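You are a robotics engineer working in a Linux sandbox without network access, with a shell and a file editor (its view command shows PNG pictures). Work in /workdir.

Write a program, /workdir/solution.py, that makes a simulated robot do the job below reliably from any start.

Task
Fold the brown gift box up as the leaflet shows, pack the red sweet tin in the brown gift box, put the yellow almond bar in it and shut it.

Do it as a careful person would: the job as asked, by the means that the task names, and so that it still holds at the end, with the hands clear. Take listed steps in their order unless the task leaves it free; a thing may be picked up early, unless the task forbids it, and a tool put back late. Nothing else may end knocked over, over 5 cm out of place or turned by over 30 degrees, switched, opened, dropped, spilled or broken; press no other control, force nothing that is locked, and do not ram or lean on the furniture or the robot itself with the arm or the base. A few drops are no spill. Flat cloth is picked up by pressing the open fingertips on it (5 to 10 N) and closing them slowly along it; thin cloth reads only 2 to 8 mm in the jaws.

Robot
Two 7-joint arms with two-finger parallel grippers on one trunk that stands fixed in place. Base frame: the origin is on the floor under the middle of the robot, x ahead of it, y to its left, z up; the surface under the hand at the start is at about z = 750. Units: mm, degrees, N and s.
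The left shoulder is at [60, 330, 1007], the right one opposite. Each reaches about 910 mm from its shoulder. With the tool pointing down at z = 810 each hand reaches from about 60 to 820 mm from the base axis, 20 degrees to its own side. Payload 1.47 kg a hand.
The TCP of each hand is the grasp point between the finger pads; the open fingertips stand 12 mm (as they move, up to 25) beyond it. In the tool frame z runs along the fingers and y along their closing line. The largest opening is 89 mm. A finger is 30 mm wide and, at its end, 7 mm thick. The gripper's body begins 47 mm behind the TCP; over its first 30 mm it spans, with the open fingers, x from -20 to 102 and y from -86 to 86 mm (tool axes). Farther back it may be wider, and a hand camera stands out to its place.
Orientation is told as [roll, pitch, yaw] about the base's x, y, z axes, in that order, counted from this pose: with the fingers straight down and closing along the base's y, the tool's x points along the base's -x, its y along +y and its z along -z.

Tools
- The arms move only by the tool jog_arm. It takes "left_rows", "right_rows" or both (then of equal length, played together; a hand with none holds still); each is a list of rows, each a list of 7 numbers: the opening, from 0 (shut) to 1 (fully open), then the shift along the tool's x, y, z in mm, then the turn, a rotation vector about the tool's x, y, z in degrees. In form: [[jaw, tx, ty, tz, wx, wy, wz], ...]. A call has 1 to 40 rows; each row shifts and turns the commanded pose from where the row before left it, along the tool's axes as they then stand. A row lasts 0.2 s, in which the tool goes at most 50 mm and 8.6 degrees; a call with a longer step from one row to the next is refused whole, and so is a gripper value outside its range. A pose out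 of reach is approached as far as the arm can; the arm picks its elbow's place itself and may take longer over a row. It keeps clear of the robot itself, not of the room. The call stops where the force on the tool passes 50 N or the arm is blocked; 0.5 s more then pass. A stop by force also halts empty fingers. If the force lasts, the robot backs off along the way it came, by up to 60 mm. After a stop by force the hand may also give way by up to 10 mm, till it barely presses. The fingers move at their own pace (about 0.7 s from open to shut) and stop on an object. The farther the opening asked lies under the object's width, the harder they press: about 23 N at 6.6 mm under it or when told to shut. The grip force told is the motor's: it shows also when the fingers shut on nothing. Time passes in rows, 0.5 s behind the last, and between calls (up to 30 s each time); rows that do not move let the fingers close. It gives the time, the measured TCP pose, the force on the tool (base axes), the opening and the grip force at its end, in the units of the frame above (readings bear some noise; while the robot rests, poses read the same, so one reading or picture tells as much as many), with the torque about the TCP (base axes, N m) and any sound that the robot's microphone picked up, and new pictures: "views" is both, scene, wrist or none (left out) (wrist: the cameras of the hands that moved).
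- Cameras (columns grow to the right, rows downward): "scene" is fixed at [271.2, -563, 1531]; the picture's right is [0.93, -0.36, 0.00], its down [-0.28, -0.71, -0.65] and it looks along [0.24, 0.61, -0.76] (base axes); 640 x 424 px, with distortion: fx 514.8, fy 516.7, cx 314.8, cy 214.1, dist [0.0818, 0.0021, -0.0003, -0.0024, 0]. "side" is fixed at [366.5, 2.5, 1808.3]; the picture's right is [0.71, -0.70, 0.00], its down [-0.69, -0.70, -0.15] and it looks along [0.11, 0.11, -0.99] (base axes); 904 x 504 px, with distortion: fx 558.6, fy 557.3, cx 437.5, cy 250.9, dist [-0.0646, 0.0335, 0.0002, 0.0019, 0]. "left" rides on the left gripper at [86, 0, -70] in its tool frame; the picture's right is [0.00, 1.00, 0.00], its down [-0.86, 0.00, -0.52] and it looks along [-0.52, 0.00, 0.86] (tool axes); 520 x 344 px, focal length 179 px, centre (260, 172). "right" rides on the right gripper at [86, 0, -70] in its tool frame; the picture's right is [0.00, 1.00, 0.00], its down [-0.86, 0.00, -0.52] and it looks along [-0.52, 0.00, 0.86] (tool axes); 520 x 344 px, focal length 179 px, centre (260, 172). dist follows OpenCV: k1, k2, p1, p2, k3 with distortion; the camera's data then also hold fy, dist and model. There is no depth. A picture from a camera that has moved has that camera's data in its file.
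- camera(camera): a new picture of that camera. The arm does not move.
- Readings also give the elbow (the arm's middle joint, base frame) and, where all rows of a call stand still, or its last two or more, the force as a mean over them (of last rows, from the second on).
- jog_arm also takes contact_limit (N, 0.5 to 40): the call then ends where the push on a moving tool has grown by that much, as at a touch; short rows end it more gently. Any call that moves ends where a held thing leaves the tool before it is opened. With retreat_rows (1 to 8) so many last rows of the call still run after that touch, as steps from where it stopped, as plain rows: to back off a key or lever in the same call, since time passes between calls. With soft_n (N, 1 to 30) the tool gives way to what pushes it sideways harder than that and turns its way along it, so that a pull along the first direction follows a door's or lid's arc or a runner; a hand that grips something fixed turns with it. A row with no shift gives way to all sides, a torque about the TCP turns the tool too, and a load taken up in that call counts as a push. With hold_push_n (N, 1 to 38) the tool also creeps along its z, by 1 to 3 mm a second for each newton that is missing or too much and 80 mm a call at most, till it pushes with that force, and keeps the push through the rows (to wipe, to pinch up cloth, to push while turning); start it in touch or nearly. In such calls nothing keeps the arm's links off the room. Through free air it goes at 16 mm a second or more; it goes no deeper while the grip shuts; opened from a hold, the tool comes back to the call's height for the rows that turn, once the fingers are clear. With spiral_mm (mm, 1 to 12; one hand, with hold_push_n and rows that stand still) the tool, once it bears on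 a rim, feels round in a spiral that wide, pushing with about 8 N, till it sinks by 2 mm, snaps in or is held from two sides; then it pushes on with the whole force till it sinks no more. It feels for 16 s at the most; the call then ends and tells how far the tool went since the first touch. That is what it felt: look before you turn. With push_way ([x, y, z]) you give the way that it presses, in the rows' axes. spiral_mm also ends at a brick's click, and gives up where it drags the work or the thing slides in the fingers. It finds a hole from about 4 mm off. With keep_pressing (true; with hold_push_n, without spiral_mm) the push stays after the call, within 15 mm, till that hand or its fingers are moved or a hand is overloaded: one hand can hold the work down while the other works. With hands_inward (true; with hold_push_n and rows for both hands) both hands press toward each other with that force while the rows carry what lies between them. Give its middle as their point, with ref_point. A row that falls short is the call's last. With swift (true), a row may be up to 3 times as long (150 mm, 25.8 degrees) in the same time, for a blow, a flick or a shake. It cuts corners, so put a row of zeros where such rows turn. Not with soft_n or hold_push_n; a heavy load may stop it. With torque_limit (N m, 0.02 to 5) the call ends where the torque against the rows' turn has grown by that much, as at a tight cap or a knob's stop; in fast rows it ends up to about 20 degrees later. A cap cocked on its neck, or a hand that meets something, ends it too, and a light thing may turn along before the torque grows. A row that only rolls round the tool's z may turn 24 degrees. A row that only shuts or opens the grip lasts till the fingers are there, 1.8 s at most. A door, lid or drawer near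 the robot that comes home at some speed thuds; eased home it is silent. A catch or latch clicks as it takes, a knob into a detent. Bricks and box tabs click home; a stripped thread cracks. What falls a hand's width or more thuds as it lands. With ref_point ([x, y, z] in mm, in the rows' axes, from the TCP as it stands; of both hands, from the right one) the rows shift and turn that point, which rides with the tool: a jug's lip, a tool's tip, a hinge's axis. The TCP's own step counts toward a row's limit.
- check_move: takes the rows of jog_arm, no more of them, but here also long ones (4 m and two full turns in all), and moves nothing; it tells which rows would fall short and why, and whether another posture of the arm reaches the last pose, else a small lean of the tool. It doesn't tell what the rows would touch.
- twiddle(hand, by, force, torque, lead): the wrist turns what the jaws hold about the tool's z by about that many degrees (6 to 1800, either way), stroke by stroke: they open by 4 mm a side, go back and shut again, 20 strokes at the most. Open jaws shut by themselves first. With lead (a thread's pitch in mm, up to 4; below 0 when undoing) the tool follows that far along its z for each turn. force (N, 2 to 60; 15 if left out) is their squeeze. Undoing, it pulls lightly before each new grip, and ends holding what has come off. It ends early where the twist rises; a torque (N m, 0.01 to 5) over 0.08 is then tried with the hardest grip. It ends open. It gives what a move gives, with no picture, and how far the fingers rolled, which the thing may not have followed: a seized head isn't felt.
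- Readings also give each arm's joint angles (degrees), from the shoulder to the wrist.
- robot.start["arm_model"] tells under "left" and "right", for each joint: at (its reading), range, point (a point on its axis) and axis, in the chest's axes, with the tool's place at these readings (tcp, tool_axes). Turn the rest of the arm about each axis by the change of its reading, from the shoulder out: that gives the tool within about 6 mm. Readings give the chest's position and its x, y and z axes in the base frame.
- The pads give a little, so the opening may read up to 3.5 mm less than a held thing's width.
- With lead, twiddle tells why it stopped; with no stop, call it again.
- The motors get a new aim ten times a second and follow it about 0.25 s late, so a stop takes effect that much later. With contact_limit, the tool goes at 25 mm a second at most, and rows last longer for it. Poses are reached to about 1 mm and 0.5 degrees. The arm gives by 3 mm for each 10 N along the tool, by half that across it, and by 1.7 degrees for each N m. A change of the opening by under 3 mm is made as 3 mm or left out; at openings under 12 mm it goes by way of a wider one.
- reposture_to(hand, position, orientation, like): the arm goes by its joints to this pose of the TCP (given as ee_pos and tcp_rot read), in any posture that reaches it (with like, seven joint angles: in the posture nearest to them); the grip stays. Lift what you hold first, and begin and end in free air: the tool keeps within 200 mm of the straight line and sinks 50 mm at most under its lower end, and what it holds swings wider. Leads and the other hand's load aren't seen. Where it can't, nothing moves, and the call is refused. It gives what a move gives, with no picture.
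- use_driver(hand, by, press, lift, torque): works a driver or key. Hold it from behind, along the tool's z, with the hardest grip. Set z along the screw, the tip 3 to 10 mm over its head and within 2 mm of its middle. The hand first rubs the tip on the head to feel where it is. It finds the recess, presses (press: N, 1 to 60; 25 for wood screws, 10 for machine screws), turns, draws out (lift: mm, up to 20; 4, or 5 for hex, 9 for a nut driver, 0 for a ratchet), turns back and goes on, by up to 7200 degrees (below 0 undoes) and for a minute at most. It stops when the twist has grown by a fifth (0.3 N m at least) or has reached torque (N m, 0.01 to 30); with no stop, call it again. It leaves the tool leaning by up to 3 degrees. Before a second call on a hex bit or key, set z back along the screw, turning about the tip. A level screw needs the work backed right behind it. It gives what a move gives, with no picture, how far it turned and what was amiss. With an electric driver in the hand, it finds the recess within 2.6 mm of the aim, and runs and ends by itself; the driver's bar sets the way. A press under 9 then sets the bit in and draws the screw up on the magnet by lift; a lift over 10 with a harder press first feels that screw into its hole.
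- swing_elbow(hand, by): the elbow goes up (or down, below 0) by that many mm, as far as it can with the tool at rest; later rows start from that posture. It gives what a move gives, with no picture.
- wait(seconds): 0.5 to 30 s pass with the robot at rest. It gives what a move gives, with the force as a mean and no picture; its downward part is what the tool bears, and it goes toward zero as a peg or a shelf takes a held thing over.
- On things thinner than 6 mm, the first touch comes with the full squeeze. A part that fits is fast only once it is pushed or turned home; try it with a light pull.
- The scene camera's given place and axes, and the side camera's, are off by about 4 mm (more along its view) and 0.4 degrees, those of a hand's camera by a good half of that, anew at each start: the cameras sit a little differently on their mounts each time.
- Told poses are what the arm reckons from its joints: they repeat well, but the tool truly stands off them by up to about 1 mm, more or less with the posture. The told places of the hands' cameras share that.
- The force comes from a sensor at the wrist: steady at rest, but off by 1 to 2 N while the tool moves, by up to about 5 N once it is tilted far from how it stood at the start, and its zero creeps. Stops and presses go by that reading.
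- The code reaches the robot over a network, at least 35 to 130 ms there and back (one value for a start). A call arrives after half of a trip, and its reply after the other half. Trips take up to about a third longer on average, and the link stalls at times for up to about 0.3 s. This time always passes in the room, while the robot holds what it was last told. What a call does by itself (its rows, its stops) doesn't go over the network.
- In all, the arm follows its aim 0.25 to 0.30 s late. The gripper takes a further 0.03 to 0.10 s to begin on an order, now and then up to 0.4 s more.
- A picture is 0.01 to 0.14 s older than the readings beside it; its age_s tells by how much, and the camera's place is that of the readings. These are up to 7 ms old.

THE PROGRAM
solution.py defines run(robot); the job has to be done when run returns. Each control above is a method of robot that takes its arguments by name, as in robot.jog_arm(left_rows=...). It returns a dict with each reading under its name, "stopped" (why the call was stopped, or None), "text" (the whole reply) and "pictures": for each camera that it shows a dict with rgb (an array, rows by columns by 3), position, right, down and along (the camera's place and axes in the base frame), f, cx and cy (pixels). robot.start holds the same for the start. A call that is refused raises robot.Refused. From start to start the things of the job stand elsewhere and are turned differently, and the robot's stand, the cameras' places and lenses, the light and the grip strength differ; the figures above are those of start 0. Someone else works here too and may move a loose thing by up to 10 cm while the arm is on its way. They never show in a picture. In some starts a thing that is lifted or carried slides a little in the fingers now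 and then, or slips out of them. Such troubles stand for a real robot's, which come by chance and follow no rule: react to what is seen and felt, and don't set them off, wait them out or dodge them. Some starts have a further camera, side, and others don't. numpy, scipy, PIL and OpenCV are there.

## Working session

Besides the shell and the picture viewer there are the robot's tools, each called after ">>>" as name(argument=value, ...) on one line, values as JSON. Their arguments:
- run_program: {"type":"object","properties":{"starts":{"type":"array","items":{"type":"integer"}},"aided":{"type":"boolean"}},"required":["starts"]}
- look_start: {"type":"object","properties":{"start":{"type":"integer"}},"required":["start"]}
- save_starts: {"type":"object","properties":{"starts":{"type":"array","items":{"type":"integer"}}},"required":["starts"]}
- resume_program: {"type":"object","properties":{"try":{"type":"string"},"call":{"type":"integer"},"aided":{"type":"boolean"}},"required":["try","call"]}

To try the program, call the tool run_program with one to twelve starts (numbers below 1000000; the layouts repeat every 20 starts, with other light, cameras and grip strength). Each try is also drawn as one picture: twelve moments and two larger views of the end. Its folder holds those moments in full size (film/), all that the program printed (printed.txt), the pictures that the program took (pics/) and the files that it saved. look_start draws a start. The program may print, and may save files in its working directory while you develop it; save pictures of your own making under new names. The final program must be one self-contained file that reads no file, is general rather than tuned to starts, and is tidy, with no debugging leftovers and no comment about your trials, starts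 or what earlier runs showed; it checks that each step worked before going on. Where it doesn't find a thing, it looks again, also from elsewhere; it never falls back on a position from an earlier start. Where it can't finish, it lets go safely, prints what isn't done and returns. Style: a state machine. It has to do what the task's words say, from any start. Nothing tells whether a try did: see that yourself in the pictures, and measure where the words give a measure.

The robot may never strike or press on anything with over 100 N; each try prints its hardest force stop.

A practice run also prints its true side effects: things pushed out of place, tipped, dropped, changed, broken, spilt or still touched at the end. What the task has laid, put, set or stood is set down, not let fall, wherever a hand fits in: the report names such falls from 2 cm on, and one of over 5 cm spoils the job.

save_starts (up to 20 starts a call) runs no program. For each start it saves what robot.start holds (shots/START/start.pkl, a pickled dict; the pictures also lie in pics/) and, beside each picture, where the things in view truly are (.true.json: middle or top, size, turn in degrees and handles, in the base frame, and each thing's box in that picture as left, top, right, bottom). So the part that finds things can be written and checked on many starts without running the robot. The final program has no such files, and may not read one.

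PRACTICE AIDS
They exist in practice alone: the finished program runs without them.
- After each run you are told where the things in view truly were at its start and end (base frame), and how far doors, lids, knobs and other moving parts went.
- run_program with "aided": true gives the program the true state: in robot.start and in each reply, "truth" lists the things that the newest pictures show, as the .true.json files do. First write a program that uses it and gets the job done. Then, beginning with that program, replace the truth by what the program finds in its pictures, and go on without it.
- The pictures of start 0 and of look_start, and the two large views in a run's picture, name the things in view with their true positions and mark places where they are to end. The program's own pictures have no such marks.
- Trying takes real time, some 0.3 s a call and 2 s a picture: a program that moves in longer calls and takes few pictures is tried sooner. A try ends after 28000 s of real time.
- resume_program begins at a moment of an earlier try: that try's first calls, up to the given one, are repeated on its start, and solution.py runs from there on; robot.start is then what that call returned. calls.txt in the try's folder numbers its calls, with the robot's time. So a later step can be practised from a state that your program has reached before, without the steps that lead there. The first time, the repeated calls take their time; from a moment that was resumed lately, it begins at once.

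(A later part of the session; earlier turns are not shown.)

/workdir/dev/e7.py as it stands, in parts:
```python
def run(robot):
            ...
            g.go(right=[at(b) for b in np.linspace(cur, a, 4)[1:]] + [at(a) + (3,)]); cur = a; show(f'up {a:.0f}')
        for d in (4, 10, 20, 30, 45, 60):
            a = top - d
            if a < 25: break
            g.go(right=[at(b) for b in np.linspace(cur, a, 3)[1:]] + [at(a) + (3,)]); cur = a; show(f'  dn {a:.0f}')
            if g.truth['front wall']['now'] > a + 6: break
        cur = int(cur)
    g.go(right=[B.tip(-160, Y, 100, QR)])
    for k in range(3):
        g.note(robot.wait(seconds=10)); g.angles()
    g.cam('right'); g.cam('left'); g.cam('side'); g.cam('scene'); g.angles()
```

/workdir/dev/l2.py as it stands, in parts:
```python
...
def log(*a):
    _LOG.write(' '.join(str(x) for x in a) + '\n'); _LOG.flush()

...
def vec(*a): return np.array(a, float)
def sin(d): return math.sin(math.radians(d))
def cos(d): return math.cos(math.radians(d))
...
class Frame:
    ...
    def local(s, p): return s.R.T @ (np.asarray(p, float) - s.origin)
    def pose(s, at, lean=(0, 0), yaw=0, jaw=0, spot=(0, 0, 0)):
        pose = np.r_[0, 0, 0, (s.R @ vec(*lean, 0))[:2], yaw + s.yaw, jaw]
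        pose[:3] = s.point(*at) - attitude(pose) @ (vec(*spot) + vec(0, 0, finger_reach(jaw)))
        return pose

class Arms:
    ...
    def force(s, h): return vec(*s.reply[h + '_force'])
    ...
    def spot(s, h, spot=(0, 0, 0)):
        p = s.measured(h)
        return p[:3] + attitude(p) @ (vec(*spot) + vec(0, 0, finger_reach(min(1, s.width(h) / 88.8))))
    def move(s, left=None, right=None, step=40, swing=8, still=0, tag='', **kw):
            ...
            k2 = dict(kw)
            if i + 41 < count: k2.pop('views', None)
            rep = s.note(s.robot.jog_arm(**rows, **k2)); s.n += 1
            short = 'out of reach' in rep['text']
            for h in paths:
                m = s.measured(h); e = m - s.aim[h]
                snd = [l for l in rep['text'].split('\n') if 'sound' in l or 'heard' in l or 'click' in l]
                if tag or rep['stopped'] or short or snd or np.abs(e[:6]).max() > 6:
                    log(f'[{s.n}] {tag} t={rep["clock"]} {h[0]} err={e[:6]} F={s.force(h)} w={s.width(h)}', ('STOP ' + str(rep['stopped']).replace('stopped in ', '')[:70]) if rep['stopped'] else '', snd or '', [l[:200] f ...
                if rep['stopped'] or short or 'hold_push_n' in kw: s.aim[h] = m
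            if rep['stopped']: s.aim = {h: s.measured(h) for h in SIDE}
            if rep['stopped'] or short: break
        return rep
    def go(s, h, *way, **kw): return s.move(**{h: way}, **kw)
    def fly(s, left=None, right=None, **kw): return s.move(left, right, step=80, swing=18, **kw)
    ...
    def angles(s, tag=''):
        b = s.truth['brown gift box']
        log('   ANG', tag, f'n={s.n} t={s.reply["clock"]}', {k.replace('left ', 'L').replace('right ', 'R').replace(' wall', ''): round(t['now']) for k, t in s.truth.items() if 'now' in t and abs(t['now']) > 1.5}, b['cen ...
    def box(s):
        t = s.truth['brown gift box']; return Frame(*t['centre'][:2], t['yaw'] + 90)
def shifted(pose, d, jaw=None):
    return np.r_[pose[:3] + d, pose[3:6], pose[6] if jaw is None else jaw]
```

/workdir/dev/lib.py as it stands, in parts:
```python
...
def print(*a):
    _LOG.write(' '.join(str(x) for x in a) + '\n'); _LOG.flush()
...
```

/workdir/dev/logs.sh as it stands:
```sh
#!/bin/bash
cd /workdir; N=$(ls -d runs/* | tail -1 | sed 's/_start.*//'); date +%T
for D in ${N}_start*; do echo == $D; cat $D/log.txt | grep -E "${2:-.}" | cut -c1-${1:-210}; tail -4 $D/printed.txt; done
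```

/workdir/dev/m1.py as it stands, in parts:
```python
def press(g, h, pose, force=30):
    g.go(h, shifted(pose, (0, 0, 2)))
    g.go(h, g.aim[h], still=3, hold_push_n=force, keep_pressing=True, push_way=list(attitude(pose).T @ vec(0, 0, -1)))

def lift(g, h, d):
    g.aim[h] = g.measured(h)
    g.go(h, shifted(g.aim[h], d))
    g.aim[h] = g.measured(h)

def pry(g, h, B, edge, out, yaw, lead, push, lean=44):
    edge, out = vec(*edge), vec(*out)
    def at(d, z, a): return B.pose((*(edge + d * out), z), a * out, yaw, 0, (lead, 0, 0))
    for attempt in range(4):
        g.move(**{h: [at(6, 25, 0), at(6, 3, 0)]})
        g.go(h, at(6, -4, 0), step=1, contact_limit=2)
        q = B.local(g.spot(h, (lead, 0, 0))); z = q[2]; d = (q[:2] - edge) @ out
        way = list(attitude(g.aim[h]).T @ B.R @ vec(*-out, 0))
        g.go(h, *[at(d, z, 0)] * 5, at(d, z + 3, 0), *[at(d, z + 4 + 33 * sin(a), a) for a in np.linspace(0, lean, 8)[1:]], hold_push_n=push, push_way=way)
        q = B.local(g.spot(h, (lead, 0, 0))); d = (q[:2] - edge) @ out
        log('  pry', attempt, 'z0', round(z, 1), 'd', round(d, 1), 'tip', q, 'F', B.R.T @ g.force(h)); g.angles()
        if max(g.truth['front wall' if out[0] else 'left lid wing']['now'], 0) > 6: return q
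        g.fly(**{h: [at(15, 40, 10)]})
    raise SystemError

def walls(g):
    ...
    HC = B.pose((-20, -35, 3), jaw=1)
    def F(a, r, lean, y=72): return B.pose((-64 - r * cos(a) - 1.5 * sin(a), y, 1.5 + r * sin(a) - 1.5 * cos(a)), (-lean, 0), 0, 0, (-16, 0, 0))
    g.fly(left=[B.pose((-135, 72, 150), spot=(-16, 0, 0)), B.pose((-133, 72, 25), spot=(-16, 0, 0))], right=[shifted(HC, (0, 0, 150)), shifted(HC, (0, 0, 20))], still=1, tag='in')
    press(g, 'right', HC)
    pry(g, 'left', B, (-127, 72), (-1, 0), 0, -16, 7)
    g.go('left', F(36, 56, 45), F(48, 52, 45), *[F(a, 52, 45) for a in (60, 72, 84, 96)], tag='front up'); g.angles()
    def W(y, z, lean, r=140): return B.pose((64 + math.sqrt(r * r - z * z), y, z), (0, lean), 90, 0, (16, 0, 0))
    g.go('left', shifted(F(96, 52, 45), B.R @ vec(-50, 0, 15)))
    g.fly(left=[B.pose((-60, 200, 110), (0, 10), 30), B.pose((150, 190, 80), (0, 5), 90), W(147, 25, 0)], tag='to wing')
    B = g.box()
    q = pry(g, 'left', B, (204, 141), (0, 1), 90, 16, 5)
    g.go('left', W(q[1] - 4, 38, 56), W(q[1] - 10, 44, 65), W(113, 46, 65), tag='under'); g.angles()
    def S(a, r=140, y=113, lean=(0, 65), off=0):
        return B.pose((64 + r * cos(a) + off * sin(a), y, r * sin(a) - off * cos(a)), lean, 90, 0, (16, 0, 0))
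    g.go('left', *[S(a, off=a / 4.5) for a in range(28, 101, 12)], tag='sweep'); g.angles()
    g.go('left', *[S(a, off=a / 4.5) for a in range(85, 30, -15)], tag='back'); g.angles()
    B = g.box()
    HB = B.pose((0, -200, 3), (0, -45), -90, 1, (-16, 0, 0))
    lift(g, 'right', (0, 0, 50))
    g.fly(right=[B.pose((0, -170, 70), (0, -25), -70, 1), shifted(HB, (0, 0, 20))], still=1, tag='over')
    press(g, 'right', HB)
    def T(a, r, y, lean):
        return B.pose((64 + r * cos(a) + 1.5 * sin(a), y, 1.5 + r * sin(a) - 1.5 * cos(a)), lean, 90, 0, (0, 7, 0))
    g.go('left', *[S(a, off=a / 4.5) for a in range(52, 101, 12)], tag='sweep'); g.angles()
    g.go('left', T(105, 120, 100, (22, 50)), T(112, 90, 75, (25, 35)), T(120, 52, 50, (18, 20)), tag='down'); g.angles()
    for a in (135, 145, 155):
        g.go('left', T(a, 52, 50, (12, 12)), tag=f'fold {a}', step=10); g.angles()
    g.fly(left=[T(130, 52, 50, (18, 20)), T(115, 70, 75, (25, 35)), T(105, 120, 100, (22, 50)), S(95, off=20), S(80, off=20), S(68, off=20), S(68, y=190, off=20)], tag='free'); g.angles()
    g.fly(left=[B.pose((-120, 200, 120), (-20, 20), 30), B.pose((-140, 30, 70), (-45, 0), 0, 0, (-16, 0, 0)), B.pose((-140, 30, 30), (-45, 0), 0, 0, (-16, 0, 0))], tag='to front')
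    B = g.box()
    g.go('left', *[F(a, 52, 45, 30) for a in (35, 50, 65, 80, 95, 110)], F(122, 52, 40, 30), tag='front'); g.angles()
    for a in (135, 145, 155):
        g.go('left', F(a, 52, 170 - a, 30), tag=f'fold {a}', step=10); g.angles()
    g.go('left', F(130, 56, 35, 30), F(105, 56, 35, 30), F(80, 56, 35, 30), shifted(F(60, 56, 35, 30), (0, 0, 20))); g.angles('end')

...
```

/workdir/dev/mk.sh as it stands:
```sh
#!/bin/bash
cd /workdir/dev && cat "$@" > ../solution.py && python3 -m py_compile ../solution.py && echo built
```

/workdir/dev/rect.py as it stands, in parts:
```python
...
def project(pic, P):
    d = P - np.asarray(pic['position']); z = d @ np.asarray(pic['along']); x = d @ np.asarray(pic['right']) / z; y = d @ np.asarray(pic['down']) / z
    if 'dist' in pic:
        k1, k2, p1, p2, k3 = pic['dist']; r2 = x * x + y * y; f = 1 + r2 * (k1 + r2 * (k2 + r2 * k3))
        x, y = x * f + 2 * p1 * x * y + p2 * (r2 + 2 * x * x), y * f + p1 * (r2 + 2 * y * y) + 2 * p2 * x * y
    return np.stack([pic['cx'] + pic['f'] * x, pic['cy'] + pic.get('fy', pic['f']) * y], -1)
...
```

```bash
cd /workdir; dev/logs.sh 170 | grep -v "as much as"
```

```text
18:23:17
== runs/017_start0
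[1] in t=1.9 l err=[-0.2  0.4 -0.2  0.  -0.2 -0.3] F=[-0.1  0.2 -0.4] w=0.0   
[1] in t=1.9 r err=[ 0.4  0.3 -0.3  0.2  0.1  0.1] F=[ 0.2  0.  -0.1] w=88.8   
[6]  t=10.3 l err=[26.6  4.   5.7  0.2  0.1  0.2] F=[-2.4  0.4  1.1] w=0.0   
  pry 0 z0 0.5 d -19.8 tip [-107.2   72.8   33. ] F [-2.3  0.7  1.1]
   ANG  n=6 t=10.3 {} [471.0, 56.0, 751.0] 6.0 0
[10]  t=17.9 l err=[24.7  3.3  4.9  0.   0.5 -0.2] F=[-2.3  0.4  1.6] w=0.0   
  pry 1 z0 0.4 d -18.8 tip [-108.2   72.1   32.2] F [-2.2  0.7  1.6]
   ANG  n=10 t=17.9 {} [472.0, 56.0, 751.0] 6.0 0
[14]  t=25.4 l err=[27.1  4.3  5.  -0.  -0.4  0.2] F=[-2.5  0.3  1.2] w=0.0   
  pry 2 z0 0.3 d -21.6 tip [-105.4   73.1   32.3] F [-2.4  0.6  1.2]
   ANG  n=14 t=25.4 {} [474.0, 57.0, 751.0] 5.0 0
[18]  t=32.7 l err=[29.7  4.5  6.1 -0.2 -0.1  0.5] F=[-2.6  0.7  1.2] w=0.0   
  pry 3 z0 0.2 d -24.0 tip [-103.    73.    33.3] F [-2.5  1.   1.2]
   ANG  n=18 t=32.7 {} [474.0, 57.0, 751.0] 5.0 0
   ANG  n=20 t=33.9 {} [474.0, 57.0, 751.0] 5.0 0
== runs/017_start15
[1] in t=2.9 l err=[-0.2 -0.3 -0.2  0.3 -0.1 -0. ] F=[ 0.2  0.  -0.1] w=0.0   
[1] in t=2.9 r err=[ 0.2  0.   0.3 -0.2 -0.1 -0.2] F=[-0.3  0.2 -0.3] w=88.8   
[6]  t=11.0 l err=[25.8 14.9  6.9 -0.4 -0.1  0.2] F=[-0.1  0.5  0.7] w=0.0   
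  pry 0 z0 0.1 d -23.8 tip [-103.2   72.    34.2] F [0.2 0.5 0.7]
   ANG  n=6 t=11.0 {} [570.0, -20.0, 751.0] 29.0 0
[10]  t=18.1 l err=[32.4 18.   8.7 -0.  -0.4  0.2] F=[0.2 0.2 0.5] w=0.0   
  pry 1 z0 0.0 d -29.9 tip [-97.1  71.6  35.8] F [0.3 0.1 0.5]
   ANG  n=10 t=18.1 {} [570.0, -20.0, 751.0] 29.0 0
[14]  t=25.1 l err=[27.9 16.6  5.3  0.1 -0.2  0.2] F=[-0.1  0.   0.3] w=0.0   
  pry 2 z0 0.3 d -25.6 tip [-101.4   72.6   32.6] F [-0.1  0.   0.3]
   ANG  n=14 t=25.1 {} [572.0, -19.0, 751.0] 28.0 0
[18]  t=32.0 l err=[32.7 18.4  8.3  0.2  0.2  0.2] F=[0.  0.4 0.3] w=0.0   
  pry 3 z0 0.2 d -30.3 tip [-96.7  71.6  35.3] F [0.2 0.3 0.3]
   ANG  n=18 t=32.0 {} [572.0, -19.0, 751.0] 28.0 0
   ANG  n=20 t=33.2 {} [572.0, -19.0, 751.0] 28.0 0
== runs/017_start3
[1] in t=2.0 l err=[-0.5  0.2 -0.2 -0.  -0.1  0. ] F=[0.  0.1 0. ] w=0.0   
[1] in t=2.0 r err=[ 0.2 -0.1  0.3  0.  -0.   0. ] F=[ 0.  -0.4 -0.1] w=88.9   
[6]  t=9.1 l err=[23.6 -1.6 -8.9 44.1 -3.2  0.1] F=[-5.   2.1  3.3] w=0.0   ["left hand out of reach, approached as far as the arm can: row 5 (row 5: the arm would meet t
  pry 0 z0 0.0 d -4.9 tip [-122.1   72.1    0.1] F [-5.1  1.7  3.3]
   ANG  n=6 t=9.1 {} [576.0, -98.0, 751.0] -4.0 0
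[7]  t=10.6 l err=[ 13.8  -0.9 -19.2   5.   -0.4   0.1] F=[-0.4 -0.5  0.2] w=0.0   ['left hand out of reach, approached as far as the arm can: row 1 (row 1: the arm would
[10]  t=15.3 l err=[24.2 -1.6 -8.7 44.2 -3.   0.1] F=[-3.3  0.  -0.1] w=0.0   ["left hand out of reach, approached as far as the arm can: row 6 (row 6: the arm would meet
  pry 1 z0 -0.1 d -5.4 tip [-121.6   72.1    0.1] F [-3.3 -0.2 -0.1]
   ANG  n=10 t=15.3 {} [576.0, -98.0, 751.0] -4.0 0
[11]  t=16.1 l err=[ 14.8  -1.1 -18.3   5.2  -0.5   0.2] F=[-0.2  0.  -0.2] w=0.0   ['left hand out of reach, approached as far as the arm can: row 1 (row 1: the arm woul
[14]  t=20.4 l err=[24.9 -1.7 -9.  43.8 -3.2 -0.5] F=[-4.1  0.7  3. ] w=0.0   ["left hand out of reach, approached as far as the arm can: row 5 (row 5: the arm would meet
  pry 2 z0 0.1 d -5.6 tip [-121.4   72.     0.2] F [-4.1  0.4  3. ]
   ANG  n=14 t=20.4 {} [576.0, -98.0, 751.0] -4.0 0
[15]  t=21.2 l err=[ 13.9  -1.2 -18.6   4.9  -0.3   0.1] F=[-0.5  0.1  0.1] w=0.0   ['left hand out of reach, approached as far as the arm can: row 1 (row 1: the arm woul
[18]  t=25.6 l err=[25.6 -1.6 -8.9 44.2 -3.1  0.1] F=[-2.8  1.3  0.9] w=0.0   ["left hand out of reach, approached as far as the arm can: row 5 (row 5: the arm would meet
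  pry 3 z0 -0.1 d -5.9 tip [-121.1   72.2   -0.1] F [-2.9  1.1  0.9]
   ANG  n=18 t=25.6 {} [576.0, -98.0, 751.0] -4.0 0
[19]  t=26.4 l err=[ 14.1  -1.5 -19.2   5.3  -0.2  -0. ] F=[0.3 0.  0.7] w=0.0   ['left hand out of reach, approached as far as the arm can: row 1 (row 1: the arm would m
   ANG  n=20 t=26.4 {} [576.0, -98.0, 751.0] -4.0 0
```

```bash
cd /workdir; grep -o "row 5: the arm.*" runs/017_start3/log.txt | head -1; python3 - <<'E'
s=open('dev/m1.py').read()
s=s.replace("""        g.go(h, *[at(d, z, 0)] * 5, at(d, z + 3, 0), *[""","""        for k in range(3):
            g.go(h, at(d, z, 0), still=4, hold_push_n=push, push_way=way)
            d = (B.local(g.spot(h, (lead, 0, 0)))[:2] - edge) @ out
            if g.force(h) @ B.R @ vec(*out, 0) > push * .6: break
        log('  pushed', k, round(d, 1), B.R.T @ g.force(h))
        g.go(h, at(d, z + 3, 0), *[""")
a=s.index("    def F(a, r, lean, y=72)"); b=s.index("    g.fly(left=[B.pose((-60, 200, 110)")
s=s[:a]+'''    HA = B.pose((45, -30, 3), (20, 0), -180, 1, (16, 0, 0))
    def F(a, r, lean, y=45): return B.pose((-64 - r * cos(a) - 1.5 * sin(a), y, 1.5 + r * sin(a) - 1.5 * cos(a)), (-lean, 0), 0, 0, (-16, 0, 0))
    g.fly(left=[B.pose((-135, 100, 150), spot=(-16, 0, 0)), B.pose((-133, 45, 25), spot=(-16, 0, 0))], right=[shifted(HA, (0, -60, 150)), shifted(HA, (0, 0, 20))], still=1, tag='in')
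    press(g, 'right', HA); g.angles('held'); B = g.box()
    pry(g, 'left', B, (-127, 45), (-1, 0), 0, -16, 7); B = g.box()
    g.go('left', F(36, 56, 45), F(48, 52, 45), *[F(a, 52, 45) for a in (60, 72, 84, 96, 110)], F(122, 52, 40), tag='front up'); g.angles()
    for a in (135, 145, 155):
        g.go('left', F(a, 52, 170 - a), tag=f'fold {a}', step=10); g.angles()
    g.go('left', F(130, 56, 35), F(105, 56, 35), F(80, 56, 35), shifted(F(60, 56, 35), (0, 0, 20))); g.angles('front done')
    lift(g, 'right', (0, 0, 80))
    def W(y, z, lean, r=140): return B.pose((64 + math.sqrt(r * r - z * z), y, z), (0, lean), 90, 0, (16, 0, 0))
    B = g.box(); HC = B.pose((-15, -25, 3), jaw=1)
'''+s[b:]
s=s.replace("W(147, 25, 0)], tag='to wing')\n","W(147, 25, 0)], right=[shifted(HC, (30, -30, 100)), shifted(HC, (0, 0, 80)), shifted(HC, (0, 0, 20))], tag='to wing')\n    press(g, 'right', HC); g.angles('held')\n")
a=s.index("    g.fly(left=[B.pose((-120, 200, 120)"); b=s.index("def run")
s=s[:a]+"\n"+s[b:]
s=s.replace("lift(g, 'right', (0, 0, 50))","lift(g, 'right', (0, 0, 75))").replace("B.pose((0, -170, 70), (0, -25), -70, 1)","B.pose((-10, -190, 80), (0, -20), -20, 1)")
open('dev/m1.py','w').write(s)
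E
sed -i "s/\[l\[:200\] for l/[l[45:300] for l/" dev/l2.py; dev/mk.sh l2.py m1.py
```

```text
row 5: the arm would meet the robot's body; short by 0.0 mm and 0.0 degrees)"]
built
```

>>> run_program(starts=[0,3], aided=true)

```text
start 0: the program ran to its end; ended at 45 s after 28 calls; force stops 0; side effects: gift box is still touched; picture: runs/018_start0/film.png
truly, at the start (base frame, mm): brown gift box middle [467.0, 54.0, 751.0], turned -83.0 degrees; red sweet tin middle [487.0, 353.0, 760.0], turned -94.0 degrees; brown gift box inside top [471.0, 54.0, 753.0], turned -83.0 degrees; yellow almond bar middle [494.0, -253.0, 759.0], turned -91.0 degrees; brown gift box left inner wall middle [442.0, 251.0, 751.0], turned to 0.0 degrees (shut 90.0, open 0.0); brown gift box left wall top middle [447.0, 217.0, 751.0], turned to 0.0 degrees (shut 90.0, open 0.0); brown gift box left outer wall middle [451.0, 183.0, 751.0], turned to 0.0 degrees (shut 90.0, open 0.0); brown gift box left front ear middle [358.0, 165.0, 751.0], turned to -0.0 degrees (shut 90.0, open 0.0); brown gift box left back ear middle [545.0, 188.0, 751.0], turned to 0.0 degrees (shut 90.0, open 0.0); brown gift box right front ear middle [388.0, -80.0, 751.0], turned to -0.0 degrees (shut 90.0, open 0.0); brown gift box front wall middle [372.0, 42.0, 751.0], turned to 0.0 degrees (shut 90.0, open 0.0); brown gift box right outer wall middle [482.0, -75.0, 751.0], turned to 0.0 degrees (shut 90.0, open 0.0); brown gift box right wall top middle [487.0, -110.0, 751.0], turned to 0.0 degrees (shut 90.0, open 0.0); brown gift box right inner wall middle [491.0, -144.0, 751.0], turned to 0.0 degrees (shut 90.0, open 0.0); brown gift box back wall middle [562.0, 65.0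, 751.0], turned to -0.0 degrees (shut 90.0, open 0.0); brown gift box left lid wing middle [643.0, 187.0, 751.0], turned to 0.0 degrees (shut 90.0, open 0.0)
truly, at the end (base frame, mm): brown gift box middle [479.0, 61.0, 751.0], turned -87.0 degrees; red sweet tin middle [487.0, 353.0, 760.0], turned -94.0 degrees; brown gift box inside top [483.0, 61.0, 753.0], turned -87.0 degrees; yellow almond bar middle [494.0, -253.0, 759.0], turned -91.0 degrees; brown gift box back wall middle [575.0, 66.0, 752.0], turned to 0.0 degrees (shut 90.0, open 0.0); brown gift box right outer wall middle [486.0, -69.0, 752.0], turned to 0.0 degrees (shut 90.0, open 0.0); brown gift box front wall middle [384.0, 56.0, 752.0], turned to 0.0 degrees (shut 90.0, open 0.0); brown gift box right back ear middle [580.0, -57.0, 752.0], turned to 0.0 degrees (shut 90.0, open 0.0); brown gift box right wall top middle [488.0, -103.0, 752.0], turned to -0.0 degrees (shut 90.0, open 0.0); brown gift box left front ear middle [379.0, 180.0, 752.0], turned to 0.0 degrees (shut 90.0, open 0.0); brown gift box right front ear middle [392.0, -67.0, 752.0], turned to 0.0 degrees (shut 90.0, open 0.0); brown gift box lid middle [669.0, 71.0, 752.0], turned to -0.0 degrees (shut 90.0, open 0.0); brown gift box left outer wall middle [473.0, 191.0, 752.0], turned to 0.0 degrees (shut 90.0, open 0.0); brown gift box left back ear middle [567.0, 190.0, 752.0], turned to 0.0 degrees (shut 90.0, open 0.0); brown gift box right inner wall middle [490.0, -138.0, 752.0], turned to -0.0 degrees (shut 90.0, open 0.0); brown gift box right lid wing middle [676.0, -39.0, 752.0], turned to 0.0 degrees (shut 90.0, open 0.0)
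truly, parts that move: brown gift box left inner wall turns from 90 (shut) to 0 (open) degrees: 0 at the start, 0 to 0 on the way, 0 at the end; brown gift box left wall top turns from 90 (shut) to 0 (open) degrees: 0 at the start, 0 to 0 on the way, 0 at the end; brown gift box left outer wall turns from 90 (shut) to 0 (open) degrees: 0 at the start, 0 to 0 on the way, 0 at the end; brown gift box left front ear turns from 90 (shut) to 0 (open) degrees: -0 at the start, -0 to -0 on the way, 0 at the end; brown gift box left back ear turns from 90 (shut) to 0 (open) degrees: 0 at the start, 0 to 0 on the way, 0 at the end; brown gift box right front ear turns from 90 (shut) to 0 (open) degrees: -0 at the start, -0 to -0 on the way, 0 at the end; brown gift box front wall turns from 90 (shut) to 0 (open) degrees: 0 at the start, 0 to 0.4 on the way, 0 at the end; brown gift box right outer wall turns from 90 (shut) to 0 (open) degrees: 0 at the start, 0 to 0 on the way, 0 at the end

start 3: the program ran to its end; ended at 40 s after 31 calls; force stops 3, the hardest at 157 N; side effects: none; picture: runs/018_start3/film.png
truly, at the start (base frame, mm): brown gift box middle [572.0, -99.0, 751.0], turned -94.0 degrees; red sweet tin middle [595.0, 208.0, 760.0], turned -88.0 degrees; brown gift box inside top [576.0, -99.0, 753.0], turned -94.0 degrees; yellow almond bar middle [600.0, -410.0, 759.0], turned -90.0 degrees; brown gift box left front ear middle [487.0, 31.0, 751.0], turned to -0.0 degrees (shut 90.0, open 0.0); brown gift box right front ear middle [470.0, -215.0, 751.0], turned to -0.0 degrees (shut 90.0, open 0.0); brown gift box left inner wall middle [586.0, 100.0, 751.0], turned to 0.0 degrees (shut 90.0, open 0.0); brown gift box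 left wall top middle [584.0, 66.0, 751.0], turned to 0.0 degrees (shut 90.0, open 0.0); brown gift box right inner wall middle [559.0, -297.0, 751.0], turned to 0.0 degrees (shut 90.0, open 0.0); brown gift box left outer wall middle [581.0, 31.0, 751.0], turned to 0.0 degrees (shut 90.0, open 0.0); brown gift box right wall top middle [561.0, -263.0, 751.0], turned to 0.0 degrees (shut 90.0, open 0.0); brown gift box right outer wall middle [564.0, -228.0, 751.0], turned to 0.0 degrees (shut 90.0, open 0.0); brown gift box front wall middle [477.0, -92.0, 751.0], turned to 0.0 degrees (shut 90.0, open 0.0); brown gift box left back ear middle [675.0, 18.0, 751.0], turned to 0.0 degrees (shut 90.0, open 0.0); brown gift box right back ear middle [658.0, -228.0, 751.0], turned to 0.0 degrees (shut 90.0, open 0.0); brown gift box back wall middle [668.0, -105.0, 751.0], turned to -0.0 degrees (shut 90.0, open 0.0)
truly, at the end (base frame, mm): brown gift box middle [518.0, 67.0, 753.0], turned -96.0 degrees; red sweet tin middle [615.0, 336.0, 760.0], turned -148.0 degrees; brown gift box inside top [522.0, 66.0, 754.0], turned -96.0 degrees; yellow almond bar middle [579.0, -271.0, 759.0], turned -77.0 degrees; brown gift box right front ear middle [412.0, -46.0, 753.0], turned to 0.9 degrees (shut 90.0, open 0.0); brown gift box front wall middle [424.0, 77.0, 752.0], turned to -2.5 degrees (shut 90.0, open 0.0); brown gift box right outer wall middle [505.0, -63.0, 753.0], turned to -0.0 degrees (shut 90.0, open 0.0); brown gift box right wall top middle [501.0, -97.0, 753.0], turned to 0.5 degrees (shut 90.0, open 0.0); brown gift box left front ear middle [438.0, 199.0, 753.0], turned to 0.4 degrees (shut 90.0, open 0.0); brown gift box right inner wall middle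 [498.0, -131.0, 753.0], turned to 0.5 degrees (shut 90.0, open 0.0); brown gift box left outer wall middle [532.0, 196.0, 753.0], turned to -0.3 degrees (shut 90.0, open 0.0); brown gift box right back ear middle [599.0, -66.0, 752.0], turned to 0.1 degrees (shut 90.0, open 0.0); brown gift box back wall middle [614.0, 57.0, 752.0], turned to 0.4 degrees (shut 90.0, open 0.0); brown gift box left wall top middle [536.0, 231.0, 752.0], turned to 0.3 degrees (shut 90.0, open 0.0); brown gift box left inner wall middle [539.0, 265.0, 753.0], turned to 0.3 degrees (shut 90.0, open 0.0); brown gift box left back ear middle [625.0, 180.0, 752.0], turned to 0.0 degrees (shut 90.0, open 0.0)
truly, parts that move: brown gift box left front ear turns from 90 (shut) to 0 (open) degrees: -0 at the start, -0 to 0.4 on the way, 0.4 at the end; brown gift box right front ear turns from 90 (shut) to 0 (open) degrees: -0 at the start, -0 to 1.2 on the way, 0.9 at the end; brown gift box left inner wall turns from 90 (shut) to 0 (open) degrees: 0 at the start, 0 to 0.3 on the way, 0.3 at the end; brown gift box left wall top turns from 90 (shut) to 0 (open) degrees: 0 at the start, 0 to 0.3 on the way, 0.3 at the end; brown gift box right inner wall turns from 90 (shut) to 0 (open) degrees: 0 at the start, 0 to 0.5 on the way, 0.5 at the end; brown gift box left outer wall turns from 90 (shut) to 0 (open) degrees: 0 at the start, -0.3 to 0.1 on the way, -0.3 at the end; brown gift box right wall top turns from 90 (shut) to 0 (open) degrees: 0 at the start, -0.1 to 0.5 on the way, 0.5 at the end; brown gift box right outer wall turns from 90 (shut) to 0 (open) degrees: 0 at the start, 0 to 0.3 on the way, -0 at the end
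```

```bash
cd /workdir; dev/logs.sh 250 | grep -v "as much as"
```

```text
18:27:33
== runs/018_start0
[1] in t=3.7 l err=[ 0.1  0.4  0.  -0.1 -0.  -0.1] F=[-0.4  0.2  0.2] w=0.0   
[1] in t=3.7 r err=[ 0.4  0.5  0.5 -0.   0.1 -0.1] F=[0.2 0.4 0.3] w=88.8   
   ANG held n=3 t=6.0 {} [469.0, 55.0, 751.0] 7.0 0
[6]  t=10.4 l err=[10.2  1.4 -0.1  0.3 -0.1 -0. ] F=[-4.1  0.   1. ] w=0.0   
  pushed 1 -3.3 [-6.1  2.   3.7]
[8]  t=14.6 l err=[16.4  2.1  6.2 -0.4  0.   0.1] F=[-2.9 -0.2  1.3] w=0.0   
  pry 0 z0 0.5 d -19.9 tip [-107.1   45.1   33.8] F [-2.9  0.2  1.3]
   ANG  n=8 t=14.6 {} [473.0, 57.0, 751.0] 6.0 0
[12]  t=20.2 l err=[11.8  1.7  0.   0.2 -0.1 -0.2] F=[-0.3 -0.2  0.2] w=0.0   
  pushed 1 -6.7 [-7.5  0.8  2.4]
[14]  t=24.3 l err=[13.1  1.4  5.  -0.5  0.1  0. ] F=[-2.8 -0.1  1. ] w=0.0   
  pry 1 z0 0.5 d -19.9 tip [-107.1   44.7   32.7] F [-2.8  0.2  1. ]
   ANG  n=14 t=24.3 {} [476.0, 59.0, 751.0] 5.0 0
[18]  t=30.2 l err=[12.8  1.8 -0.2 -0.1  0.1  0.1] F=[-0.5  0.5  1.6] w=0.0   
  pushed 1 -9.8 [-7.1  0.9  2.3]
[20]  t=34.1 l err=[10.7  2.   3.2 -0.5 -0.3  0. ] F=[-2.2  0.4  1.1] w=0.0   
  pry 2 z0 0.3 d -20.7 tip [-106.3   45.7   30.7] F [-2.1  0.7  1.1]
   ANG  n=20 t=34.1 {} [478.0, 60.0, 751.0] 4.0 0
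[24]  t=40.0 l err=[11.7  1.  -0.1  0.2  0.1 -0.1] F=[-0.5  0.1  0.3] w=0.0   
[25]  t=41.7 l err=[ 7.4  0.6 -0.2  0.3 -0.3 -0.2] F=[-7.7  0.3  2.5] w=0.0   
  pushed 1 -12.5 [-7.6  1.2  2.5]
[26]  t=44.0 l err=[12.5  3.   4.5 -0.6 -0.4  0.4] F=[-2.2  0.4  1.1] w=0.0   
  pry 3 z0 0.3 d -25.3 tip [-101.7   46.6   32. ] F [-2.1  0.7  1.1]
   ANG  n=26 t=44.0 {} [479.0, 61.0, 751.0] 3.0 0
   ANG  n=28 t=45.1 {} [479.0, 61.0, 751.0] 3.0 0
== runs/018_start3
[1] in t=1.8 l err=[ 1.2 27.5 62.   0.   0.1 -0.1] F=[-0.1  0.   0.3] w=0.0   [' the arm can: row 4 (row 4: joint 7 at its end (1 is at the shoulder); short by 11.0 mm and 8.0 degrees)']
[1] in t=1.8 r err=[-128.8 -157.1  227.1  -14.3    1.2  130.2] F=[-0.2  0.   0.2] w=88.9   [' the arm can: row 4 (row 4: joint 7 at its end (1 is at the shoulder); short by 11.0 mm and 8.0 degrees)']
[2]  t=2.7 r err=[-128.9 -156.6  245.5  -14.4    1.1  130.3] F=[ 0.  -0.4 -0.2] w=88.9   [' the arm can: row 1 (row 1: joint 7 at its end (1 is at the shoulder); short by 17.0 mm and 7.0 degrees)']
[3]  t=3.7 r err=[-2.9  2.7 -8.1  0.   0.   0. ] F=[ 0.1 -0.1  0.3] w=88.9   [" the arm can: row 2 (row 2: the arm would meet the robot's body; short by 0.0 mm and 0.0 degrees)"]
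   ANG held n=3 t=3.7 {} [572.0, -99.0, 751.0] -4.0 0
[4]  t=4.5 l err=[ 1.3 28.1 84.5 -0.1  0.2 -0. ] F=[ 0.   0.  -0.2] w=0.0 STOP row 1 (right hand): the arm was blocked (arm near the robot's body); t  
[5]  t=5.1 l err=[ 0.1 11.5 38.   0.1  0.1 -0.1] F=[-0.2 -0.1 -0.1] w=0.0 STOP row 1 (right hand): the arm was blocked (arm near the robot's body); t  
[6]  t=7.9 l err=[ 3.1 12.7 -0.1 -0.3  0.1  0.1] F=[ 1.1  1.8 -0.1] w=0.0 STOP row 2 (right hand): the force on the tool passed its limit at 157 N (t  ["the arm can: row 1 (row 1: the arm would meet the robot's body; short by 6.0 mm and 0.0 degrees)"
[7]  t=9.2 l err=[ 1.4 10.  -1.9 -0.1  0.1 -0.1] F=[ 2.1 -1.6 -1.7] w=0.0 STOP row 1 (right hand): the arm was blocked; the commanded pose is now the  
[8]  t=10.8 l err=[11.8 -1.4  1.9 -0.2  0.2 -0.2] F=[-0.6  0.1 -0.3] w=0.0   
  pushed 2 -8.0 [-0.6  0.1 -0.3]
[9]  t=13.1 l err=[21.4 -1.   8.5 -0.1 -0.1  0. ] F=[-0.1  0.7  0.3] w=0.0   
  pry 0 z0 87.4 d -29.4 tip [-97.6  45.6 122.9] F [-0.1  0.7  0.3]
   ANG  n=9 t=13.1 {} [572.0, -99.0, 751.0] -4.0 0
[12]  t=17.0 l err=[-0.3 -1.2  3.7  0.1  0.1  0.2] F=[-0.2  0.2  1.3] w=0.0 STOP row 5 (right hand): the arm was blocked (hand on something outside); t  
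[13]  t=17.7 l err=[ 1.  -1.   1.4 -0.  -0.1  0.3] F=[0.9 0.6 0.2] w=0.0 STOP row 1 (right hand): the arm was blocked; the commanded pose is now the  
  pushed 2 -5.1 [-4.1 -0.1  5.9]
[16]  t=23.2 l err=[20.3 -0.4  6.2 -0.2 -0.3  0.2] F=[-0.1  0.8  0.2] w=0.0   
  pry 1 z0 -0.3 d -25.4 tip [-101.6   46.2   33. ] F [-0.2  0.8  0.2]
   ANG  n=16 t=23.2 {} [580.0, -99.0, 752.0] -5.0 0
[19]  t=28.1 l err=[-5.2 -0.9  7.9 -0.1  0.1 -0.1] F=[-2.7 -0.1  1. ] w=0.0 STOP row 5 (right hand): the arm was blocked (hand on something outside); t  
[20]  t=29.4 l err=[ 4.3 -3.1  1.7 -1.6  1.2  0.2] F=[-0.7 -1.   1.4] w=0.0 STOP row 1 (right hand): the arm was blocked; the commanded pose is now the  
[21]  t=30.4 l err=[-20.6   8.    8.6  -6.2   4.1   1.6] F=[-13.9  -2.   -1.1] w=0.0 STOP row 1 (right hand): the arm was blocked; the commanded pose is now the  
  pushed 1 24.4 [-13.7  -3.   -1.1]
[22]  t=32.0 l err=[-59.2  55.9 -24.3  32.9   6.6  -1.1] F=[ 17.8  62.7 -20.2] w=0.0 STOP row 1 (right hand): the arm was blocked (hand on the other arm); the c  
  pry 2 z0 4.0 d 95.2 tip [-222.2   92.8   -7.3] F [ 13.4  63.8 -20.2]
   ANG  n=22 t=32.0 {'front': -2} [518.0, 67.0, 753.0] -6.0 1
[23]  t=33.5 l err=[-77.6  57.6 -42.9  -1.8   8.3  -3.6] F=[-2.3 -5.1  5.6] w=0.0 STOP row 2 (left hand): the force on the tool passed its limit at 56 N (the  
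[24]  t=35.0 l err=[-98.   54.4  -7.  -11.8  11.5  -4.5] F=[ 0.7 -0.8  0. ] w=0.0 STOP row 2 (right hand): the force on the tool passed its limit at 81 N (th  ['the arm can: row 1 (row 1: the arm would meet the other arm; short by 37.0 mm and 5.0 deg
[25]  t=36.0 l err=[-36.2  18.6   0.2  -3.9   4.3  -1.5] F=[-0.3  0.1  0.6] w=0.0 STOP row 2 (left hand): the arm was blocked (hand on the other arm); the co  
[26]  t=36.9 l err=[ -1.8  47.   -5.  -11.5  11.6  -4.4] F=[-0.2  0.   0.7] w=0.0   ["the arm can: row 1 (row 1: the arm would meet the robot's body; short by 16.0 mm and 6.0 degrees)"]
[27]  t=37.7 l err=[ -1.2  46.9  -4.7 -11.6  11.8  -4.5] F=[-0.2  0.1  0.9] w=0.0   ["the arm can: row 1 (row 1: the arm would meet the robot's body; short by 16.0 mm and 6.0 degrees)"]
[28]  t=38.5 l err=[ -1.3  47.1  -4.6 -11.6  11.8  -4.5] F=[-0.2  0.1  0.9] w=0.0   ["the arm can: row 1 (row 1: the arm would meet the robot's body; short by 16.0 mm and 6.0 degrees)"]
  pushed 2 104.3 [-0.2  0.1  0.9]
[29]  t=39.4 l err=[ 10.9  46.2 -13.6  32.3   8.7  -4.5] F=[-0.3  0.2  0.9] w=0.0   ["the arm can: row 1 (row 1: the arm would meet the robot's body; short by 16.0 mm and 6.0 degrees)"]
  pry 3 z0 0.8 d 104.3 tip [-231.3   86.4    0.8] F [-0.3  0.2  0.9]
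   ANG  n=29 t=39.4 {'front': -2} [518.0, 67.0, 753.0] -6.0 1
[30]  t=40.2 l err=[-86.6  53.  -40.6  -1.6  11.1  -4.5] F=[-0.2  0.1  0.9] w=0.0   ['the arm can: row 1 (row 1: the arm would meet the other arm; short by 55.0 mm and 6.0 degrees)']
   ANG  n=31 t=40.2 {'front': -2} [518.0, 67.0, 753.0] -6.0 1
```

```bash
cd /workdir
python3 - <<'E'
import pickle,json,math,sys,numpy as np,cv2
sys.path.insert(0,'dev'); from rect import project
np.set_printoptions(precision=0,suppress=True,linewidth=200)
out=[]
for s in range(20):
    st=pickle.load(open(f'shots/{s}/start.pkl','rb'))
    print(s,np.array(st['left_joint angles']),np.array(st['left_ee_pos']),np.array(st['right_joint angles']),np.array(st['right_ee_pos']), np.array(st['chest position']))
    T={t['name']:t for t in json.load(open(f'shots/{s}/pics/000_side.true.json'))['things']}
    b=T['brown gift box']; c=b['centre']; a=math.radians(b['yaw']+90)
    S=.34
    ys,xs=np.meshgrid(np.arange(420,-420,-1/S),np.arange(480,-330,-1/S))
    P=np.stack([c[0]+xs*math.cos(a)-ys*math.sin(a),c[1]+xs*math.sin(a)+ys*math.cos(a),0*xs+751.],-1)
    pic=st['pictures']['side']; uv=project(pic,P).astype(np.float32)-.5
    v=cv2.remap(pic['rgb'],uv[...,0],uv[...,1],cv2.INTER_AREA); cv2.putText(v,str(s),(3,14),0,.5,(255,0,0)); out.append(v)
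cv2.imwrite('w/m.png',np.vstack([np.hstack(out[i:i+5]) for i in range(0,20,5)])[...,::-1])
print(json.dumps(st['arm_model']['right']))
E
```

```text
0 [  82.  -46.  -46.  124.  -31.   91. -134.] [ 391.  248. 1064.] [  47.  -15.   -9.  109.   -2.   86. -141.] [ 379.  -94. 1111.] [  -0.   -0. 1007.]
1 [  70.  -33.  -42.  128.  -22.   79. -142.] [ 404.  226. 1032.] [  66.  -23.  -38.  125.  -15.   74. -146.] [ 421. -192. 1025.] [   0.   -0. 1007.]
2 [  78.  -16.  -47.  120.  -12.   71. -144.] [ 440.  144. 1012.] [  82.  -29.  -48.  120.  -22.   82. -139.] [ 423. -189. 1053.] [   0.    0. 1007.]
3 [  53.   -8.  -23.  112.   -3.   76. -149.] [ 447.  121. 1052.] [-65. -39.  47. 123.  28.  86. 154.] [ 421. -328. 1057.] [   0.   -0. 1007.]
4 [  38.  -14.    0.  116.    0.   78. -142.] [ 384.   81. 1059.] [  75.  -41.  -44.  127.  -27.   86. -139.] [ 393. -244. 1048.] [  -0.   -0. 1007.]
5 [  81.  -50.  -44.  125.  -32.   94. -134.] [ 380.  263. 1070.] [  37.  -12.    1.  106.    0.   86. -142.] [ 385.  -71. 1112.] [  -0.    0. 1007.]
6 [  72.  -26.  -40.  116.  -17.   85. -144.] [ 418.  199. 1087.] [  61.  -28.  -23.  121.  -11.   86. -139.] [ 359. -155. 1090.] [  -0.    0. 1007.]
7 [  40.  -15.  -14.  121.   -4.   74. -153.] [ 431.  170. 1035.] [  91.  -46.  -58.  122.  -38.   87. -135.] [ 440. -258. 1026.] [   0.   -0. 1007.]
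8 [  53.  -30.  -29.  123.  -14.   84. -151.] [ 396.  239. 1074.] [   8.    7.   24.   96.   -3.   78. -147.] [ 497.  -66. 1047.] [  -0.   -0. 1007.]
9 [  48.  -12.  -20.  119.   -4.   72. -150.] [ 440.  144. 1026.] [  65.  -26.  -38.  126.  -16.   75. -146.] [ 416. -202. 1026.] [  -0.   -0. 1007.]
10 [  38.  -18.  -15.  118.   -5.   80. -155.] [ 422.  190. 1072.] [  58.  -23.  -20.  115.   -8.   86. -140.] [ 369. -131. 1103.] [  -0.   -0. 1007.]
11 [  39.  -17.  -15.  123.   -4.   74. -154.] [ 425.  182. 1034.] [  58.  -24.  -20.  115.   -8.   88. -140.] [ 366. -138. 1110.] [   0.   -0. 1007.]
12 [  61.  -24.  -22.  119.   -9.   83. -138.] [ 369.  132. 1083.] [  82.  -29.  -48.  120.  -22.   81. -139.] [ 423. -187. 1053.] [   0.   -0. 1007.]
13 [  52.  -16.  -24.  118.   -6.   77. -150.] [ 432.  165. 1052.] [  94.  -35.  -54.  114.  -27.   88. -133.] [ 425. -184. 1078.] [   0.    0. 1007.]
14 [  72.  -29.  -40.  118.  -18.   85. -144.] [ 414.  208. 1080.] [-39.   8.  -3. 103.   0.  69. 138.] [ 446. -673.  992.] [  -0.   -0. 1007.]
15 [  39.  -19.  -15.  121.   -5.   78. -155.] [ 421.  192. 1055.] [  83.  -23.  -51.  123.  -19.   73. -140.] [ 432. -166. 1014.] [  -0.    0. 1007.]
16 [-57. -34.  47. 128.  25.  78. 159.] [ 428.  320. 1021.] [  15.    4.   15.  104.   -1.   73. -150.] [ 491.  -86. 1021.] [   0.   -0. 1007.]
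17 [  44.  -20.   -8.  113.   -3.   87. -144.] [ 372.  122. 1111.] [  94.  -33.  -70.  113.  -31.   80. -147.] [ 499. -274. 1025.] [  -0.   -0. 1007.]
18 [  44.  -21.   -8.  121.   -3.   80. -144.] [ 371.  125. 1070.] [  90.  -40.  -51.  121.  -30.   88. -132.] [ 413. -211. 1058.] [   0.    0. 1007.]
19 [  70.  -32.  -41.  126.  -21.   80. -143.] [ 406.  221. 1042.] [  93.  -36.  -52.  114.  -28.   90. -133.] [ 421. -193. 1083.] [  -0.    0. 1007.]
{"at": [93.0, -36.23, -52.15, 114.49, -27.85, 89.73, -132.84], "range": [[-175.0, 175.0], [-116.0, 118.0], [-175.0, 175.0], [-3.0, 181.0], [-175.0, 175.0], [-95.0, 178.0], [-175.0, 175.0]], "point": [[60.0, -330.0, 0.0], [60.0, -330.0, 0.0], [69.1, -503.0, 236.3], [109.1, -474.8, 255.4], [369.1, -248.5, 322.5], [369.1, -248.5, 322.5], [420.9, -192.9, 225.5]], "axis": [[0.0, 0.0, 1.0], [-0.9986, -0.0524, 0.0], [0.031, -0.5903, 0.8066], [-0.6461, 0.6039, 0.4667], [0.6812, 0.7321, -0.0043], [-0.7321, 0.6812, -0.0005], [0.0006, 0.0, -1.0]], "slides": [false, false, false, false, false, false, false], "tcp": [421.0, -192.9, 75.7], "tool_axes": [[-1.0, 0.0018, -0.0006], [0.0018, 1.0, 0.0], [0.0006, 0.0, -1.0]]}
```

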